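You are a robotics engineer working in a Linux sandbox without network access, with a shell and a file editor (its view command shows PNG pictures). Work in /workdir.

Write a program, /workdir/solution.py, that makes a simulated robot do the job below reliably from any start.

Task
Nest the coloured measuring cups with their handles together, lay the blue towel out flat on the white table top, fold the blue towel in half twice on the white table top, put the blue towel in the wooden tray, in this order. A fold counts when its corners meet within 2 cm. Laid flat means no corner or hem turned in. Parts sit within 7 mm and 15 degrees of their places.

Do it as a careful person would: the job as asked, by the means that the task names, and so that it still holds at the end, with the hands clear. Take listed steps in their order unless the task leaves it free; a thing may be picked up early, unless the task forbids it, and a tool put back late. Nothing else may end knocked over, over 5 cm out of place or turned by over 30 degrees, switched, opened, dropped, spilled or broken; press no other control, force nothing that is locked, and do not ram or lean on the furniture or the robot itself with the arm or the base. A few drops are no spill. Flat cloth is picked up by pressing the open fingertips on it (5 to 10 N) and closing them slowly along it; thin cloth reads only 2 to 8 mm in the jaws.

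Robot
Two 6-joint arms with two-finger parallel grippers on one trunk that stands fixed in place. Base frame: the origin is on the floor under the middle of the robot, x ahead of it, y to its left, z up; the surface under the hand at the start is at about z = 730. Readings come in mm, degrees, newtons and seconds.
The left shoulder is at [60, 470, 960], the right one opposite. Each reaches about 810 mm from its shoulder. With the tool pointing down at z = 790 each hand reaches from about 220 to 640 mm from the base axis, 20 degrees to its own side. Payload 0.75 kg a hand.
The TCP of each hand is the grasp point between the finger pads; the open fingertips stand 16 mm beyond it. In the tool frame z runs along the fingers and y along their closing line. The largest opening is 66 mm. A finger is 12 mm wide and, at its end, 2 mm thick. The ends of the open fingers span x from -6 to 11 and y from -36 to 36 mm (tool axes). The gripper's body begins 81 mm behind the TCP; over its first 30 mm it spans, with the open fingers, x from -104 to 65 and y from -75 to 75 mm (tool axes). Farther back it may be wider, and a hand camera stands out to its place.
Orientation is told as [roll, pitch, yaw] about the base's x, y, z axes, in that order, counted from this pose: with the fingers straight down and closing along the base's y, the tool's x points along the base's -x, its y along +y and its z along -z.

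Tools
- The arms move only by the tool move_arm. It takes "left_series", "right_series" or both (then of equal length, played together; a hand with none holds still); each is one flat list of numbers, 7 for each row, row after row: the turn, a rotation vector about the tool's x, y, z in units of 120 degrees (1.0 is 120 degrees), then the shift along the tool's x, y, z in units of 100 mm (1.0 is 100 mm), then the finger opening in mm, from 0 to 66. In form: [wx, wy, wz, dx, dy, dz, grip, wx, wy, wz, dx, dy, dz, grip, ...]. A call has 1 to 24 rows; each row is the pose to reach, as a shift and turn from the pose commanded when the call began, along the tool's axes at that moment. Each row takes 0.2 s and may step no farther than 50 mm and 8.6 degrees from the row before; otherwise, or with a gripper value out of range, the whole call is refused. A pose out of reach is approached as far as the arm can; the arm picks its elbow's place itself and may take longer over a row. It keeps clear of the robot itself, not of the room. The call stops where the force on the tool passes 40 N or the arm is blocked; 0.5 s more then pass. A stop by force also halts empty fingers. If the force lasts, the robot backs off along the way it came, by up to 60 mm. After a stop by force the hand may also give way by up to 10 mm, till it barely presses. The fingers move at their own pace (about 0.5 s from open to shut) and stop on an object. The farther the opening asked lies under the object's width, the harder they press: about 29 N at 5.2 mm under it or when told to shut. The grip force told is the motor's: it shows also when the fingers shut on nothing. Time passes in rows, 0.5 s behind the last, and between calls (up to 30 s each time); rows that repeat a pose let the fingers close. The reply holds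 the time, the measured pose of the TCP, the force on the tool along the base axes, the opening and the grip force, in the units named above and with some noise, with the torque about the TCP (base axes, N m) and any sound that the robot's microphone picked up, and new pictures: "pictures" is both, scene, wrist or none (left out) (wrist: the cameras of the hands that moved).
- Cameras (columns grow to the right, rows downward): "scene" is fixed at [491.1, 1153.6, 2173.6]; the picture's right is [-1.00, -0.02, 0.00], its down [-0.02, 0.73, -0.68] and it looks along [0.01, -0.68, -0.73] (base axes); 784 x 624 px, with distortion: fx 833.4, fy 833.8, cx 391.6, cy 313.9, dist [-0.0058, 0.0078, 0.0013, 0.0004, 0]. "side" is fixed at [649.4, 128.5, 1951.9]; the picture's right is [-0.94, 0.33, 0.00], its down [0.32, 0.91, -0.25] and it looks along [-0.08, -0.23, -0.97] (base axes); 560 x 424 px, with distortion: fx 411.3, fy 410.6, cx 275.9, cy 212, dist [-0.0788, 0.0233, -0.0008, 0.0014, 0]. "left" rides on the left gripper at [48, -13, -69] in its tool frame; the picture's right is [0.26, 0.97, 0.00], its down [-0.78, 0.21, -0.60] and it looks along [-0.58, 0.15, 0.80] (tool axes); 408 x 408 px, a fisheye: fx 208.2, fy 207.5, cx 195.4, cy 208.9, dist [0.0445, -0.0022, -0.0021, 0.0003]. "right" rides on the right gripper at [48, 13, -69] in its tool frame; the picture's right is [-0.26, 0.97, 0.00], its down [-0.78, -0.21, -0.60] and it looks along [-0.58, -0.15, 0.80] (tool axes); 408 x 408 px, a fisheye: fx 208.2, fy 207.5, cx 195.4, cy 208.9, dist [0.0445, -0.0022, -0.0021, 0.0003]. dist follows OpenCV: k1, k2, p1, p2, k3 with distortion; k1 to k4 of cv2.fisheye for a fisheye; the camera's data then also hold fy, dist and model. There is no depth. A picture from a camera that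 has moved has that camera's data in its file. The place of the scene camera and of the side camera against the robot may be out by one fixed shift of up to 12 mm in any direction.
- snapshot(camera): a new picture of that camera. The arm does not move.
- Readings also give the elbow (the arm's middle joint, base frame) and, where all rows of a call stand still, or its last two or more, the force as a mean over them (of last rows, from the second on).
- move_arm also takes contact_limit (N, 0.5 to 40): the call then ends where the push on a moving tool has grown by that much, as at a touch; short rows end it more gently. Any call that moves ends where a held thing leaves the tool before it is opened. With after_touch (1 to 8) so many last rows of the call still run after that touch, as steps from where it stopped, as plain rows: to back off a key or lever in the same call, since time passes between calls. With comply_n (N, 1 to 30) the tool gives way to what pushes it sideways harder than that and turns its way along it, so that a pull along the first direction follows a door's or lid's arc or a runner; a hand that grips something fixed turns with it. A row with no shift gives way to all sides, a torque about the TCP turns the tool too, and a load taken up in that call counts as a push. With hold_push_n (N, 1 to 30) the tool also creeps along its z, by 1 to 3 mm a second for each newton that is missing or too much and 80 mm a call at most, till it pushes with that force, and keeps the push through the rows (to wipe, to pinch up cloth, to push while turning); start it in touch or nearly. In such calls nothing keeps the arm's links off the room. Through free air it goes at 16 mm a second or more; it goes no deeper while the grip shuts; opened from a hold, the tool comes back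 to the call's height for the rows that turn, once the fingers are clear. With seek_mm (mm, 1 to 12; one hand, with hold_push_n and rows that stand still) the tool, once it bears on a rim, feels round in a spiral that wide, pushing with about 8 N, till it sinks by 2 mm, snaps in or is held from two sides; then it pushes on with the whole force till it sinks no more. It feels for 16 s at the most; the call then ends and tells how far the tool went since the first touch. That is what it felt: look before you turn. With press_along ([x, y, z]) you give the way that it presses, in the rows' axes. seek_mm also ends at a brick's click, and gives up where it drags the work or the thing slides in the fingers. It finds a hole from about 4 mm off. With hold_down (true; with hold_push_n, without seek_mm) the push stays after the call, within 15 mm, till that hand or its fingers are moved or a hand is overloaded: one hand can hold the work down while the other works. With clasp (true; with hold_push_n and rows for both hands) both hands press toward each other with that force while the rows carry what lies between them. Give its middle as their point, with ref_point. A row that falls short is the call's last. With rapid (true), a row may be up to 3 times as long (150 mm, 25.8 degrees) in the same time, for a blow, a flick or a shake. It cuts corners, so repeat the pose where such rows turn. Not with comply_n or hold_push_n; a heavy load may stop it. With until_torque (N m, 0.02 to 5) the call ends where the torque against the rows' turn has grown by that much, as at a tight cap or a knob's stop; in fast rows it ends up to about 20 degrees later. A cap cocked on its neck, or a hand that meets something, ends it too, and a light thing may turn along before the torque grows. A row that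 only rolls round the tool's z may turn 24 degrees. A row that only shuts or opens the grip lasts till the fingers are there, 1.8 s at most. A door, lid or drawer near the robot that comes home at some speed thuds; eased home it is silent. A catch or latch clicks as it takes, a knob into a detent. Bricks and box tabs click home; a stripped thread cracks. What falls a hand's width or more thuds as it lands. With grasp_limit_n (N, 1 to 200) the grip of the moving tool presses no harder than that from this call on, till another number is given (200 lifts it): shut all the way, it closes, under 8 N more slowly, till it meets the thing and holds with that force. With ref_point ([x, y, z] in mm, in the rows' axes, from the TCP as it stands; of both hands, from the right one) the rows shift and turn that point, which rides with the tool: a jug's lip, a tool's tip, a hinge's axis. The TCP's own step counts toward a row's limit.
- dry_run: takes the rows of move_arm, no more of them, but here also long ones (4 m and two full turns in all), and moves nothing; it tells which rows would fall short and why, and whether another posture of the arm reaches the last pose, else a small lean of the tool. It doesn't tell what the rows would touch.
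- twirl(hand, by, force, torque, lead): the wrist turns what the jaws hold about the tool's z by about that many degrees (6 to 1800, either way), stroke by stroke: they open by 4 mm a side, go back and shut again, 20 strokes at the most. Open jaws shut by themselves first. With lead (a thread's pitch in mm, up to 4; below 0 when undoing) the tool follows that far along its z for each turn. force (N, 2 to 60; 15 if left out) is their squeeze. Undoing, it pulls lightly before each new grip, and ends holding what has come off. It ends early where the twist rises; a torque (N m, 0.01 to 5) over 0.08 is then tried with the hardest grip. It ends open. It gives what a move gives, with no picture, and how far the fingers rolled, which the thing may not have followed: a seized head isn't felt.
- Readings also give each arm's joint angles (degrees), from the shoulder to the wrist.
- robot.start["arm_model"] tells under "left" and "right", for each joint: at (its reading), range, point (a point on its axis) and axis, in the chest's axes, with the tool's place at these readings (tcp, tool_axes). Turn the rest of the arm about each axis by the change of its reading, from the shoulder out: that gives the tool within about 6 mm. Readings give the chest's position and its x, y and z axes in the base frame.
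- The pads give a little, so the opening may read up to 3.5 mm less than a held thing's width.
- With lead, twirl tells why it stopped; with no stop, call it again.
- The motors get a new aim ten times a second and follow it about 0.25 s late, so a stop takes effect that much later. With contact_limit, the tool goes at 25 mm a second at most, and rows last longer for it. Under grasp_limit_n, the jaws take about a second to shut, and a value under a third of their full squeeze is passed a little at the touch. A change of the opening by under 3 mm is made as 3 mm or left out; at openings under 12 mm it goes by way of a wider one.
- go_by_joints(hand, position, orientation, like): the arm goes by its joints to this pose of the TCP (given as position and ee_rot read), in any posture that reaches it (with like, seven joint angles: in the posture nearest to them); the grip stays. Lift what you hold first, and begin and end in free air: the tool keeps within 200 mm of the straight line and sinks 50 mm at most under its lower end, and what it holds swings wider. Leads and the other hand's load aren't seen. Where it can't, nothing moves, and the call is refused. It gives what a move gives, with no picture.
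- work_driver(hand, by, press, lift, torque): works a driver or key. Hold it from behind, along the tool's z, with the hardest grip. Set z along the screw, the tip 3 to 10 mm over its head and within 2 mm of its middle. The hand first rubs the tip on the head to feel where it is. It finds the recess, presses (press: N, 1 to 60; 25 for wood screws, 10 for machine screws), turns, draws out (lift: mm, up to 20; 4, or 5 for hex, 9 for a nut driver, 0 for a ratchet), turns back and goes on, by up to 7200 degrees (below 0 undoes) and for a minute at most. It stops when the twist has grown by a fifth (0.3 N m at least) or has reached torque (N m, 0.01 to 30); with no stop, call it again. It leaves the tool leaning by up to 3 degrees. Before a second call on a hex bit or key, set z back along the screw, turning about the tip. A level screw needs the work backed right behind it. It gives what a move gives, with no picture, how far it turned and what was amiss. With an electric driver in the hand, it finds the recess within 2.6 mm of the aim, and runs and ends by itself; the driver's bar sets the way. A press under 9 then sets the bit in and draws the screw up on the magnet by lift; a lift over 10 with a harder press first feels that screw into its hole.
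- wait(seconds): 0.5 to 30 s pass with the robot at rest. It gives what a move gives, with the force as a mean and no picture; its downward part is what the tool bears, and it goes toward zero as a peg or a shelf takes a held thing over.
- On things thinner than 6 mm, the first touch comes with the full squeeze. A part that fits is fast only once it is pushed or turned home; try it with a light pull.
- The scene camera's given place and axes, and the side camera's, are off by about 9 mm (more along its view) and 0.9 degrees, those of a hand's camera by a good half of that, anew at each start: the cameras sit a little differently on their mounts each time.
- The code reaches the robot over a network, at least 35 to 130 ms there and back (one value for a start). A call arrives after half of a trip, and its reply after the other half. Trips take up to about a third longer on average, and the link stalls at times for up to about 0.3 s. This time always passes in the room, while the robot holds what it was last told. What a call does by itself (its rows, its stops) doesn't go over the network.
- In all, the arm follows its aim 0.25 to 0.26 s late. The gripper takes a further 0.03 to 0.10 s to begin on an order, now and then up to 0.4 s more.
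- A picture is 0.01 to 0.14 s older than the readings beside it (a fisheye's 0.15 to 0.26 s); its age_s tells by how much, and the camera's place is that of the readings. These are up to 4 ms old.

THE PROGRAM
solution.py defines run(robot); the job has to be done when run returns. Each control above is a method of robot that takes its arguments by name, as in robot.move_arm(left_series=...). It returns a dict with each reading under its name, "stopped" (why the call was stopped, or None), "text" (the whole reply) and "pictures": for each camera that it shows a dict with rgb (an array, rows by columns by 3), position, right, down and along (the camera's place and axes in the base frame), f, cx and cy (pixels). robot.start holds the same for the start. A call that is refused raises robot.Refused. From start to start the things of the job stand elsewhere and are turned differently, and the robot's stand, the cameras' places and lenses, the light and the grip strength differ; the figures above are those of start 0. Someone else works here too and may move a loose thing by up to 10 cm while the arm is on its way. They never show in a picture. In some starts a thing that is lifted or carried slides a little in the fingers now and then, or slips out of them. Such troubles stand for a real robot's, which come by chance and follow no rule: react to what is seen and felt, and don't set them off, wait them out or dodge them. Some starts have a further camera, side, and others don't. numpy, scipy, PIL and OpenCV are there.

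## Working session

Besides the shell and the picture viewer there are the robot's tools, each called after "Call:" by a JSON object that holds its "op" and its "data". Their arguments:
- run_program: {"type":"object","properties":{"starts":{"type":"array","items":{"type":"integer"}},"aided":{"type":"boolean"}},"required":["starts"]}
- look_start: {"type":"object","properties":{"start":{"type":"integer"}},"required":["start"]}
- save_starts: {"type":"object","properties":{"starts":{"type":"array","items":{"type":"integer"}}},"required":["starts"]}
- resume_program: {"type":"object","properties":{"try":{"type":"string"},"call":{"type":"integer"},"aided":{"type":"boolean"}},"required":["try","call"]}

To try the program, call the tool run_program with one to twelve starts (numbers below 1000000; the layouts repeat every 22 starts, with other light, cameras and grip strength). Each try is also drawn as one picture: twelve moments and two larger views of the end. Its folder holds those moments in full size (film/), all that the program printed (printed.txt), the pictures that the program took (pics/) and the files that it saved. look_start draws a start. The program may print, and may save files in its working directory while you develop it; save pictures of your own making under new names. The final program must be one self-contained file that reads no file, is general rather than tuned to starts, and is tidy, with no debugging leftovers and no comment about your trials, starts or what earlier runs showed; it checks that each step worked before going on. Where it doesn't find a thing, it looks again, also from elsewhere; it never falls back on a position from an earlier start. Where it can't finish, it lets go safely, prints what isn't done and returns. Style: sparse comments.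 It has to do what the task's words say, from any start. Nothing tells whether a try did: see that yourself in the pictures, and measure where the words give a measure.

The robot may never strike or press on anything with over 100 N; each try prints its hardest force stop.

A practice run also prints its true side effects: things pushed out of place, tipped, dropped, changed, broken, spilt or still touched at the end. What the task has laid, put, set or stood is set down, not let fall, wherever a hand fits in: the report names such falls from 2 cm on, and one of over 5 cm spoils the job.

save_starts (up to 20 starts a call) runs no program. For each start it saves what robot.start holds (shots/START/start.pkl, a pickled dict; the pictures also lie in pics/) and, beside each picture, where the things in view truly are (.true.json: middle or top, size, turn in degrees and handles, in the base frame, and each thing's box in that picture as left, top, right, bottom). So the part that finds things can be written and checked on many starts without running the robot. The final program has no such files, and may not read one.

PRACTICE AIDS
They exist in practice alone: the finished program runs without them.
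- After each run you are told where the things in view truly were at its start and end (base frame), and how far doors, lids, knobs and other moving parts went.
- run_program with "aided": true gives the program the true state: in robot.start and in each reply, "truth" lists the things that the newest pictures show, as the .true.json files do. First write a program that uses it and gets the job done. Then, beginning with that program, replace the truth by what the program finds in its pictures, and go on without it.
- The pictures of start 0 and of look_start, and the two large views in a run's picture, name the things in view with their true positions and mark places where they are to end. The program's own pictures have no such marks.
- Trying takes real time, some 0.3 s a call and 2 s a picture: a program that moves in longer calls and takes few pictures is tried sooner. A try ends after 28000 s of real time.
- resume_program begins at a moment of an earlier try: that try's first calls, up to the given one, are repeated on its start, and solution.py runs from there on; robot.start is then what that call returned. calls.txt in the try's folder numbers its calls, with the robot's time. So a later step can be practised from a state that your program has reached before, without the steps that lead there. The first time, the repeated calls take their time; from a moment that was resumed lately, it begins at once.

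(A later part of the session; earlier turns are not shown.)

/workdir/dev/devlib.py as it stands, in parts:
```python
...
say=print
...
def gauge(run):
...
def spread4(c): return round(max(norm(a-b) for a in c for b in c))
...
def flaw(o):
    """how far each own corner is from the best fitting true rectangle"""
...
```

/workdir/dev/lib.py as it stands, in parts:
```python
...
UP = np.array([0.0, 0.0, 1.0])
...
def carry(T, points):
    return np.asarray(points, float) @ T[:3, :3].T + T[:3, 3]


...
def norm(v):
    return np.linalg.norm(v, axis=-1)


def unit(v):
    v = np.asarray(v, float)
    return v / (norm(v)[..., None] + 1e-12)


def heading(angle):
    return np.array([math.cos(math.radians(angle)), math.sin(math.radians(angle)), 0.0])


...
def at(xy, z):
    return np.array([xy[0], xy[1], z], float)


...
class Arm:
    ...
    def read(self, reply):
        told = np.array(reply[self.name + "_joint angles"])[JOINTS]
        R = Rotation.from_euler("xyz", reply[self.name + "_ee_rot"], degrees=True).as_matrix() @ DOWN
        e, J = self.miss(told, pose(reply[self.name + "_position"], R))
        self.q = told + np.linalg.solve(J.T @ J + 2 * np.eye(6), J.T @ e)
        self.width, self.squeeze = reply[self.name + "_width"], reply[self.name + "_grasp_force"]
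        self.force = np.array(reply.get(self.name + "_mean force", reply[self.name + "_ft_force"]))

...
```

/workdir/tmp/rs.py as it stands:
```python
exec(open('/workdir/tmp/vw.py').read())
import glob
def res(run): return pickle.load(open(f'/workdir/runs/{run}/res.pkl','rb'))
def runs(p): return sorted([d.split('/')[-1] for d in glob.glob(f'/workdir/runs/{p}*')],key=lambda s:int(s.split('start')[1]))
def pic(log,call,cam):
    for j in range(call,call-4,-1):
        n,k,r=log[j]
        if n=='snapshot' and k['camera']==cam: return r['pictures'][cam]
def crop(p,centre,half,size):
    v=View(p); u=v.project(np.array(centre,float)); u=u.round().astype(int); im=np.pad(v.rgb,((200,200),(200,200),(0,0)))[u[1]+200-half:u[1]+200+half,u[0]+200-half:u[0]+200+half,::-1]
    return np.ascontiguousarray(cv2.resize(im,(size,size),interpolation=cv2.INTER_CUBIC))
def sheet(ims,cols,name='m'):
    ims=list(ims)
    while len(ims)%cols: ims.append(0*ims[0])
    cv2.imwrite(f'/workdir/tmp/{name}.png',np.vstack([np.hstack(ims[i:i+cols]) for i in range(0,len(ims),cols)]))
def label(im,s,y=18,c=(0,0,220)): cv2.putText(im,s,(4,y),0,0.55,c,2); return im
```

```bash
cd /workdir; cat > tmp/f1.py <<'E'
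exec(open('/workdir/tmp/rs.py').read())
for r in runs(sys.argv[1]):
    try: R=res(r); G=gauge(r)
    except Exception as e: continue
    tr=lambda s:(s.get('truth') or s['o']) and carry(G,(s.get('truth') or s['o'])['own_corners'])
    flat=None; st=None
    for i,s in enumerate(R):
        L=s['label']; c=tr(s)
        if L=='fold1':
            p=flat; order=np.argsort(-p[:,1]); top=sorted(order[:2],key=lambda k:p[k,0]); bot=sorted(order[2:],key=lambda k:p[k,0]); st=1
            say('==',r[9:],s['call'],'skew',s.get('skew'),'flat z',(p[[top[0],bot[0],top[1],bot[1]],2]-730).round(),'flaw',flaw(dict(own_corners=p)))
        if L=='crease': say('   crease shifts',s['shifts'].round(),'stripe',s['stripe'],'ends',s['ends'][:,:2].round().tolist(),'mid err',[(round((s['ends'][k]-(flat[top[k]]+flat[bot[k]])/2)@unit(flat[top[k]]-flat[bot[k]]))) for k in(0,1)])
        if L=='scan' and c is not None:
            if s['used']=='h':
                a=unit(at(c[top[0]]+c[bot[0]]-c[top[1]]-c[bot[1]],0)); n=np.cross(a,UP)
                say('   half held',np.round([(c[top[0]]-c[bot[0]])@v for v in(a,n)]),'trail',np.round([(c[top[1]]-c[bot[1]])@v for v in(a,n)]),'z',(c[[top[0],bot[0],top[1],bot[1]],2]-730).round())
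            flat=c
        if st and c is not None and (L in('bite','uhang','uland','umid','upeek','uclosed','taken','landed','stowed') or L=='scan' and s['used']=='q'):
            # layers from the bottom: outer trail, inner trail, inner held, outer held
            q=c[[top[1],bot[1],bot[0],top[0]]]; ang=-15
            if L in('landed','stowed'): ang=-90
            d,n=heading(ang),heading(ang+90)
            if L in('bite','uhang','uland','umid'):
                t=s['tips'][0]; say('   ',L.ljust(7),'trail in-out',np.round([(q[1]-q[0])@v for v in(d,n,UP)]),'z',(q[:2,2]-730).round(),'x',q[:2,0].round(),'held from tip in/out',norm(q[2:]-t).round(),'w',s['w'])
            else: say('   ',L.ljust(7),str(spread4(q)).rjust(3),np.c_[(q-q[0])@d,(q-q[0])@n,q[:,2]-730].round().astype(int).tolist(),'at',q[0,:2].round(),s.get('w',''),('est %s ahead %d'%(s['corner'][:2].round(),s['ahead'])) if L=='upeek' else '')
        if L=='trouble' and st: say('    !',s['e'][:70])
E
python3 tmp/f1.py 074_
```

```text
== 77 584 skew (-3, 5.5) flat z [5. 1. 1. 1.] flaw [1 1 6 5]
   crease shifts [-1. -3.] stripe -7.0 ends [[314.0, -70.0], [549.0, -54.0]] mid err [-5, 0]
   half held [-22.  19.] trail [-34.   2.] z [3. 1. 1. 1.]
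== 77 767 skew (-3, 5.5) flat z [7. 4. 1. 1.] flaw [5 8 2 1]
   crease shifts [ 0. -2.] stripe -7.0 ends [[314.0, -70.0], [557.0, -63.0]] mid err [-5, 0]
   half held [-37.  48.] trail [-32.   4.] z [8. 1. 1. 1.]
    ! move stopped: stopped in row 4 (right hand): the held thing left the t
== 78 644 skew (-3, 5.5) flat z [ 6.  1.  1. 13.] flaw [ 0  5  4 12]
   crease shifts [2. 0.] stripe 7.0 ends [[297.0, -65.0], [547.0, -77.0]] mid err [0, 2]
   half held [-29.   7.] trail [-49.  -8.] z [9. 2. 1. 1.]
== 79 533 skew (-3, 5.5) flat z [2. 3. 1. 2.] flaw [1 1 6 6]
   crease shifts [-2. -1.] stripe -7.0 ends [[312.0, -111.0], [553.0, -139.0]] mid err [-7, 2]
   half held [-5.  6.] trail [-5.  1.] z [3. 1. 2. 1.]
    bite    trail in-out [-4.  4. -1.] z [2. 1.] x [593. 590.] held from tip in/out [45. 53.] w [2.6, 2.6]
    uhang   trail in-out [-13. -11.  -6.] z [47. 41.] x [329. 314.] held from tip in/out [43. 49.] w [2.6, 3.0]
    uland   trail in-out [-26. -11.   0.] z [1. 1.] x [391. 363.] held from tip in/out [43. 48.] w [2.6, 3.0]
    umid    trail in-out [-16. -13.   1.] z [1. 2.] x [397. 378.] held from tip in/out [42. 49.] w [2.6, 3.0]
    upeek   109 [[0, 0, 1], [-18, -12, 2], [28, -8, 91], [35, -1, 97]] at [406.   3.]  est [390.   2.] ahead 6
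    uclosed  43 [[0, 0, 1], [-18, -12, 2], [1, -17, 35], [6, -9, 38]] at [406.   3.] [2.6, 3.0] 
    scan     22 [[0, 0, 1], [-17, -13, 1], [-11, -12, 3], [-7, -6, 8]] at [402.   6.]  
    taken    22 [[0, 0, 2], [-19, -10, 1], [-13, -11, 3], [-8, -5, 9]] at [408.   4.] [65.9, 11.8] 
    landed   36 [[0, 0, 8], [-19, -13, 7], [-16, -11, 8], [16, -8, 14]] at [ 550. -469.] [65.9, 11.5] 
    stowed   36 [[0, 0, 8], [-19, -13, 7], [-16, -11, 8], [16, -8, 14]] at [ 550. -469.]  
== 79 856 skew (-3, 5.5) flat z [2. 1. 1. 1.] flaw [1 1 6 1]
   crease shifts [-0. -0.] stripe -7.0 ends [[313.0, -105.0], [558.0, -133.0]] mid err [-4, 2]
   half held [-17.   6.] trail [-20.  -5.] z [4. 9. 1. 2.]
== 80 475 skew (-1.5, 3.5) flat z [ 1.  1. 14.  1.] flaw [2 1 7 5]
   crease shifts [3. 0.] stripe 7.0 ends [[306.0, -74.0], [542.0, -90.0]] mid err [1, 9]
   half held [-7.  3.] trail [  5. -13.] z [ 2.  1. 16.  1.]
    bite    trail in-out [ 14.   1. -15.] z [16.  1.] x [566. 580.] held from tip in/out [43. 45.] w [3.2, 2.2]
    uhang   trail in-out [-24.  14.  -7.] z [50. 43.] x [345. 325.] held from tip in/out [43. 44.] w [2.9, 2.5]
    uland   trail in-out [-24.  22.   0.] z [1. 1.] x [380. 362.] held from tip in/out [43. 44.] w [2.9, 2.5]
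    umid    trail in-out [-24.  18.   2.] z [1. 3.] x [394. 375.] held from tip in/out [42. 44.] w [2.9, 2.5]
    upeek   110 [[0, 0, 1], [-23, 20, 3], [36, -2, 86], [46, 3, 88]] at [403.   5.]  est [388.  26.] ahead -12
    uclosed  43 [[0, 0, 1], [-21, 19, 4], [-2, 11, 27], [10, 17, 33]] at [403.   6.] [2.9, 2.9] 
    scan     30 [[0, 0, 1], [-22, 19, 4], [-15, 13, 6], [-8, 18, 7]] at [401.  10.]  
    taken    29 [[0, 0, 1], [-20, 21, 2], [-12, 15, 6], [-6, 18, 7]] at [410.   5.] [65.5, 12.2] 
    landed   63 [[0, 0, 7], [-3, 0, 10], [16, -1, 10], [57, 18, 13]] at [ 441. -354.] [65.5, 11.2] 
    stowed   63 [[0, 0, 7], [-3, 0, 10], [16, -1, 10], [57, 18, 13]] at [ 441. -354.]  
    ! move stopped: stopped in row 3 (right hand): the held thing left the t
== 81 544 skew (-1.5, 3.5) flat z [1. 1. 1. 6.] flaw [6 4 3 1]
   crease shifts [1. 1.] stripe 7.0 ends [[292.0, -57.0], [535.0, -73.0]] mid err [1, 6]
   half held [-2.  1.] trail [-4. -5.] z [4. 1. 2. 1.]
    bite    trail in-out [ 4.  3. -1.] z [2. 1.] x [571. 576.] held from tip in/out [21. 52.] w [3.7, 2.1]
    uhang   trail in-out [-22.  -2.  -5.] z [51. 46.] x [350. 328.] held from tip in/out [19. 50.] w [3.4, 1.9]
    uland   trail in-out [-22.  -4.   0.] z [1. 1.] x [387. 365.] held from tip in/out [20. 49.] w [3.4, 1.9]
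    umid    trail in-out [-19.  -6.   9.] z [ 1. 10.] x [397. 377.] held from tip in/out [20. 49.] w [3.4, 1.9]
    upeek    99 [[0, 0, 1], [-18, -5, 10], [51, -23, 54], [36, -6, 93]] at [405.  14.]  est [393.  18.] ahead 0
    ! move stopped: stopped in row 2 (right hand): the held thing left the t
    taken    51 [[0, 0, 1], [-19, -2, 1], [29, -17, 4], [-4, 1, 3]] at [413.  14.] [66.0, 11.6] 
    landed   60 [[0, 0, 7], [-20, -5, 9], [39, -16, 10], [19, 4, 27]] at [ 594. -372.] [66.0, 11.2] 
    stowed   60 [[0, 0, 7], [-20, -4, 8], [39, -15, 11], [19, 6, 26]] at [ 593. -372.]  
== 83 608 skew (-3, 5.5) flat z [2. 1. 1. 1.] flaw [2 5 2 2]
   crease shifts [-0. -2.] stripe -7.0 ends [[292.0, -69.0], [541.0, -77.0]] mid err [-6, 0]
   half held [-1.  1.] trail [-0.  6.] z [6. 1. 2. 1.]
    bite    trail in-out [-6. -2. -1.] z [2. 1.] x [592. 586.] held from tip in/out [52. 57.] w [2.5, 2.2]
    uhang   trail in-out [-30. -14.  -8.] z [48. 40.] x [349. 317.] held from tip in/out [49. 54.] w [2.5, 2.2]
    uland   trail in-out [-30. -13.   0.] z [1. 1.] x [389. 357.] held from tip in/out [49. 53.] w [2.5, 2.2]
    umid    trail in-out [-19. -14.  -3.] z [4. 1.] x [399. 377.] held from tip in/out [49. 54.] w [2.5, 2.2]
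    upeek   108 [[0, 0, 4], [-20, -12, 1], [37, -16, 88], [35, -15, 94]] at [408.  26.]  est [387.  26.] ahead -3
    uclosed  44 [[0, 0, 2], [-19, -13, 1], [2, -5, 32], [0, -4, 39]] at [406.  31.] [2.5, 2.9] 
    scan     24 [[0, 0, 2], [-19, -14, 1], [-8, -3, 5], [-11, -1, 7]] at [402.  35.]  
    taken    25 [[0, 0, 2], [-22, -12, 1], [-11, -2, 5], [-14, 1, 7]] at [417.  31.] [65.9, 11.9] 
    landed   42 [[0, 0, 8], [-19, -17, 7], [3, 0, 11], [16, 5, 13]] at [ 625. -429.] [65.9, 11.2] 
    stowed   42 [[0, 0, 8], [-19, -17, 7], [3, 0, 11], [16, 5, 13]] at [ 625. -429.]  
== 84 616 skew (-1.5, 3.5) flat z [ 1.  1.  1. 21.] flaw [1 2 9 8]
   crease shifts [1. 0.] stripe 7.0 ends [[314.0, -46.0], [563.0, -68.0]] mid err [4, 2]
   half held [-11.   4.] trail [-43.  42.] z [1. 1. 1. 1.]
    bite    trail in-out [-54.  27.   0.] z [1. 1.] x [590. 545.] held from tip in/out [43. 41.] w [3.8, 2.8]
    uhang   trail in-out [-39. -29.  25.] z [34. 59.] x [337. 292.] held from tip in/out [42. 41.] w [2.8, 2.8]
    uland   trail in-out [-17. -29.  23.] z [ 2. 25.] x [361. 337.] held from tip in/out [42. 41.] w [2.8, 2.8]
    umid    trail in-out [ 27. -30.  23.] z [ 4. 27.] x [379. 397.] held from tip in/out [41. 41.] w [2.8, 2.8]
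    upeek    94 [[0, 0, 4], [24, -32, 27], [48, 4, 85], [52, 11, 81]] at [386.  -3.]  est [386.  -3.] ahead 0
    uclosed  39 [[0, 0, 2], [19, -32, 14], [18, -14, 34], [20, -10, 30]] at [385.  -2.] [4.5, 2.8] 
    scan     31 [[0, 0, 4], [13, -24, 18], [9, -10, 24], [11, -4, 20]] at [363.   3.]  
    taken    27 [[0, 0, 3], [8, -23, 16], [4, -10, 19], [14, -6, 13]] at [364.   1.] [65.8, 13.5] 
    landed   47 [[0, 0, 8], [14, -17, 29], [25, -9, 15], [46, -7, 11]] at [ 553. -466.] [65.8, 12.8] 
    stowed   47 [[0, 0, 8], [13, -17, 28], [25, -8, 15], [46, -7, 11]] at [ 553. -466.]  
== 85 598 skew (-1.5, 3.5) flat z [2. 3. 1. 3.] flaw [7 2 0 5]
   crease shifts [-1. -1.] stripe -7.0 ends [[291.0, -69.0], [540.0, -84.0]] mid err [-5, 2]
   half held [1. 0.] trail [ 4. -0.] z [4. 1. 3. 1.]
    ! the crease did not come between the fingers
    ! the crease did not come between the fingers
    ! the crease did not come between the fingers
    ! a pinch missed the towel
== 86 657 skew (-1.5, 3.5) flat z [ 1.  1.  1. 13.] flaw [0 3 7 3]
   crease shifts [ 1. -0.] stripe 7.0 ends [[295.0, -66.0], [543.0, -77.0]] mid err [3, 3]
   half held [-21.   6.] trail [-39.   7.] z [2. 2. 1. 1.]
    ! move stopped: stopped in row 6 (right hand): the held thing left the t
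== 86 851 skew (-3, 5.5) flat z [ 1.  1.  1. 10.] flaw [4 3 7 4]
   crease shifts [3. 0.] stripe 7.0 ends [[307.0, -53.0], [557.0, -67.0]] mid err [2, 7]
   half held [-35.   4.] trail [-33. -27.] z [3. 1. 1. 1.]
== 88 515 skew (-3, 5.5) flat z [1. 1. 1. 1.] flaw [3 2 0 5]
   crease shifts [-2. -0.] stripe -7.0 ends [[286.0, -68.0], [535.0, -81.0]] mid err [-5, 2]
   half held [-3. 10.] trail [-5.  3.] z [6. 7. 2. 1.]
    bite    trail in-out [-5.  2. -1.] z [2. 1.] x [589. 585.] held from tip in/out [44. 48.] w [3.2, 2.9]
    uhang   trail in-out [-1. -9.  0.] z [39. 39.] x [328. 325.] held from tip in/out [42. 46.] w [2.7, 3.1]
    uland   trail in-out [-5. -2.  0.] z [1. 1.] x [375. 370.] held from tip in/out [42. 45.] w [2.7, 3.1]
    umid    trail in-out [-10.  -6.   0.] z [1. 1.] x [388. 377.] held from tip in/out [41. 46.] w [2.6, 2.9]
    upeek   108 [[0, 0, 1], [-10, -6, 1], [39, 6, 85], [47, 12, 91]] at [394.  -4.]  est [392.  -2.] ahead 11
    uclosed  45 [[0, 0, 1], [-11, -6, 1], [9, -10, 29], [18, -5, 36]] at [401.  -3.] [3.1, 3.0] 
    scan     18 [[0, 0, 1], [-10, -6, 1], [-4, -11, 14], [1, -3, 12]] at [386.   2.]  
    taken    16 [[0, 0, 1], [-10, -5, 1], [-6, -10, 13], [1, -7, 11]] at [399.   0.] [66.0, 5.5] 
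    landed   30 [[0, 0, 7], [-9, -2, 7], [9, 0, 18], [19, 3, 16]] at [ 657. -452.] [66.0, 3.6] 
    stowed   39 [[0, 0, 7], [-9, -2, 7], [8, 1, 18], [29, -1, 14]] at [ 657. -452.]  
== 88 823 skew (-1.5, 3.5) flat z [1. 6. 1. 1.] flaw [4 1 2 6]
   crease shifts [1. 2.] stripe 7.0 ends [[302.0, -74.0], [535.0, -87.0]] mid err [1, 8]
   half held [1. 4.] trail [7. 3.] z [2. 1. 2. 1.]
    bite    trail in-out [ 1. -6. -1.] z [2. 1.] x [591. 590.] held from tip in/out [41. 52.] w [3.4, 2.9]
    uhang   trail in-out [ -2.  -5. -14.] z [52. 38.] x [328. 325.] held from tip in/out [40. 49.] w [2.5, 2.9]
    uland   trail in-out [-23.  -6.  -1.] z [2. 1.] x [390. 366.] held from tip in/out [40. 47.] w [2.5, 2.9]
    umid    trail in-out [-41. -18.  -2.] z [3. 1.] x [418. 374.] held from tip in/out [38. 48.] w [2.5, 2.7]
    upeek   111 [[0, 0, 3], [-39, -16, 1], [9, -7, 87], [12, -3, 98]] at [423.  -3.]  est [388.  -6.] ahead 15
    uclosed  46 [[0, 0, 4], [-40, -16, 1], [-22, -29, 30], [-18, -22, 40]] at [429.  -2.] [3.9, 2.7] 
    scan     49 [[0, 0, 3], [-40, -19, 1], [-37, -31, 3], [-40, -28, 5]] at [410.   9.]  
```

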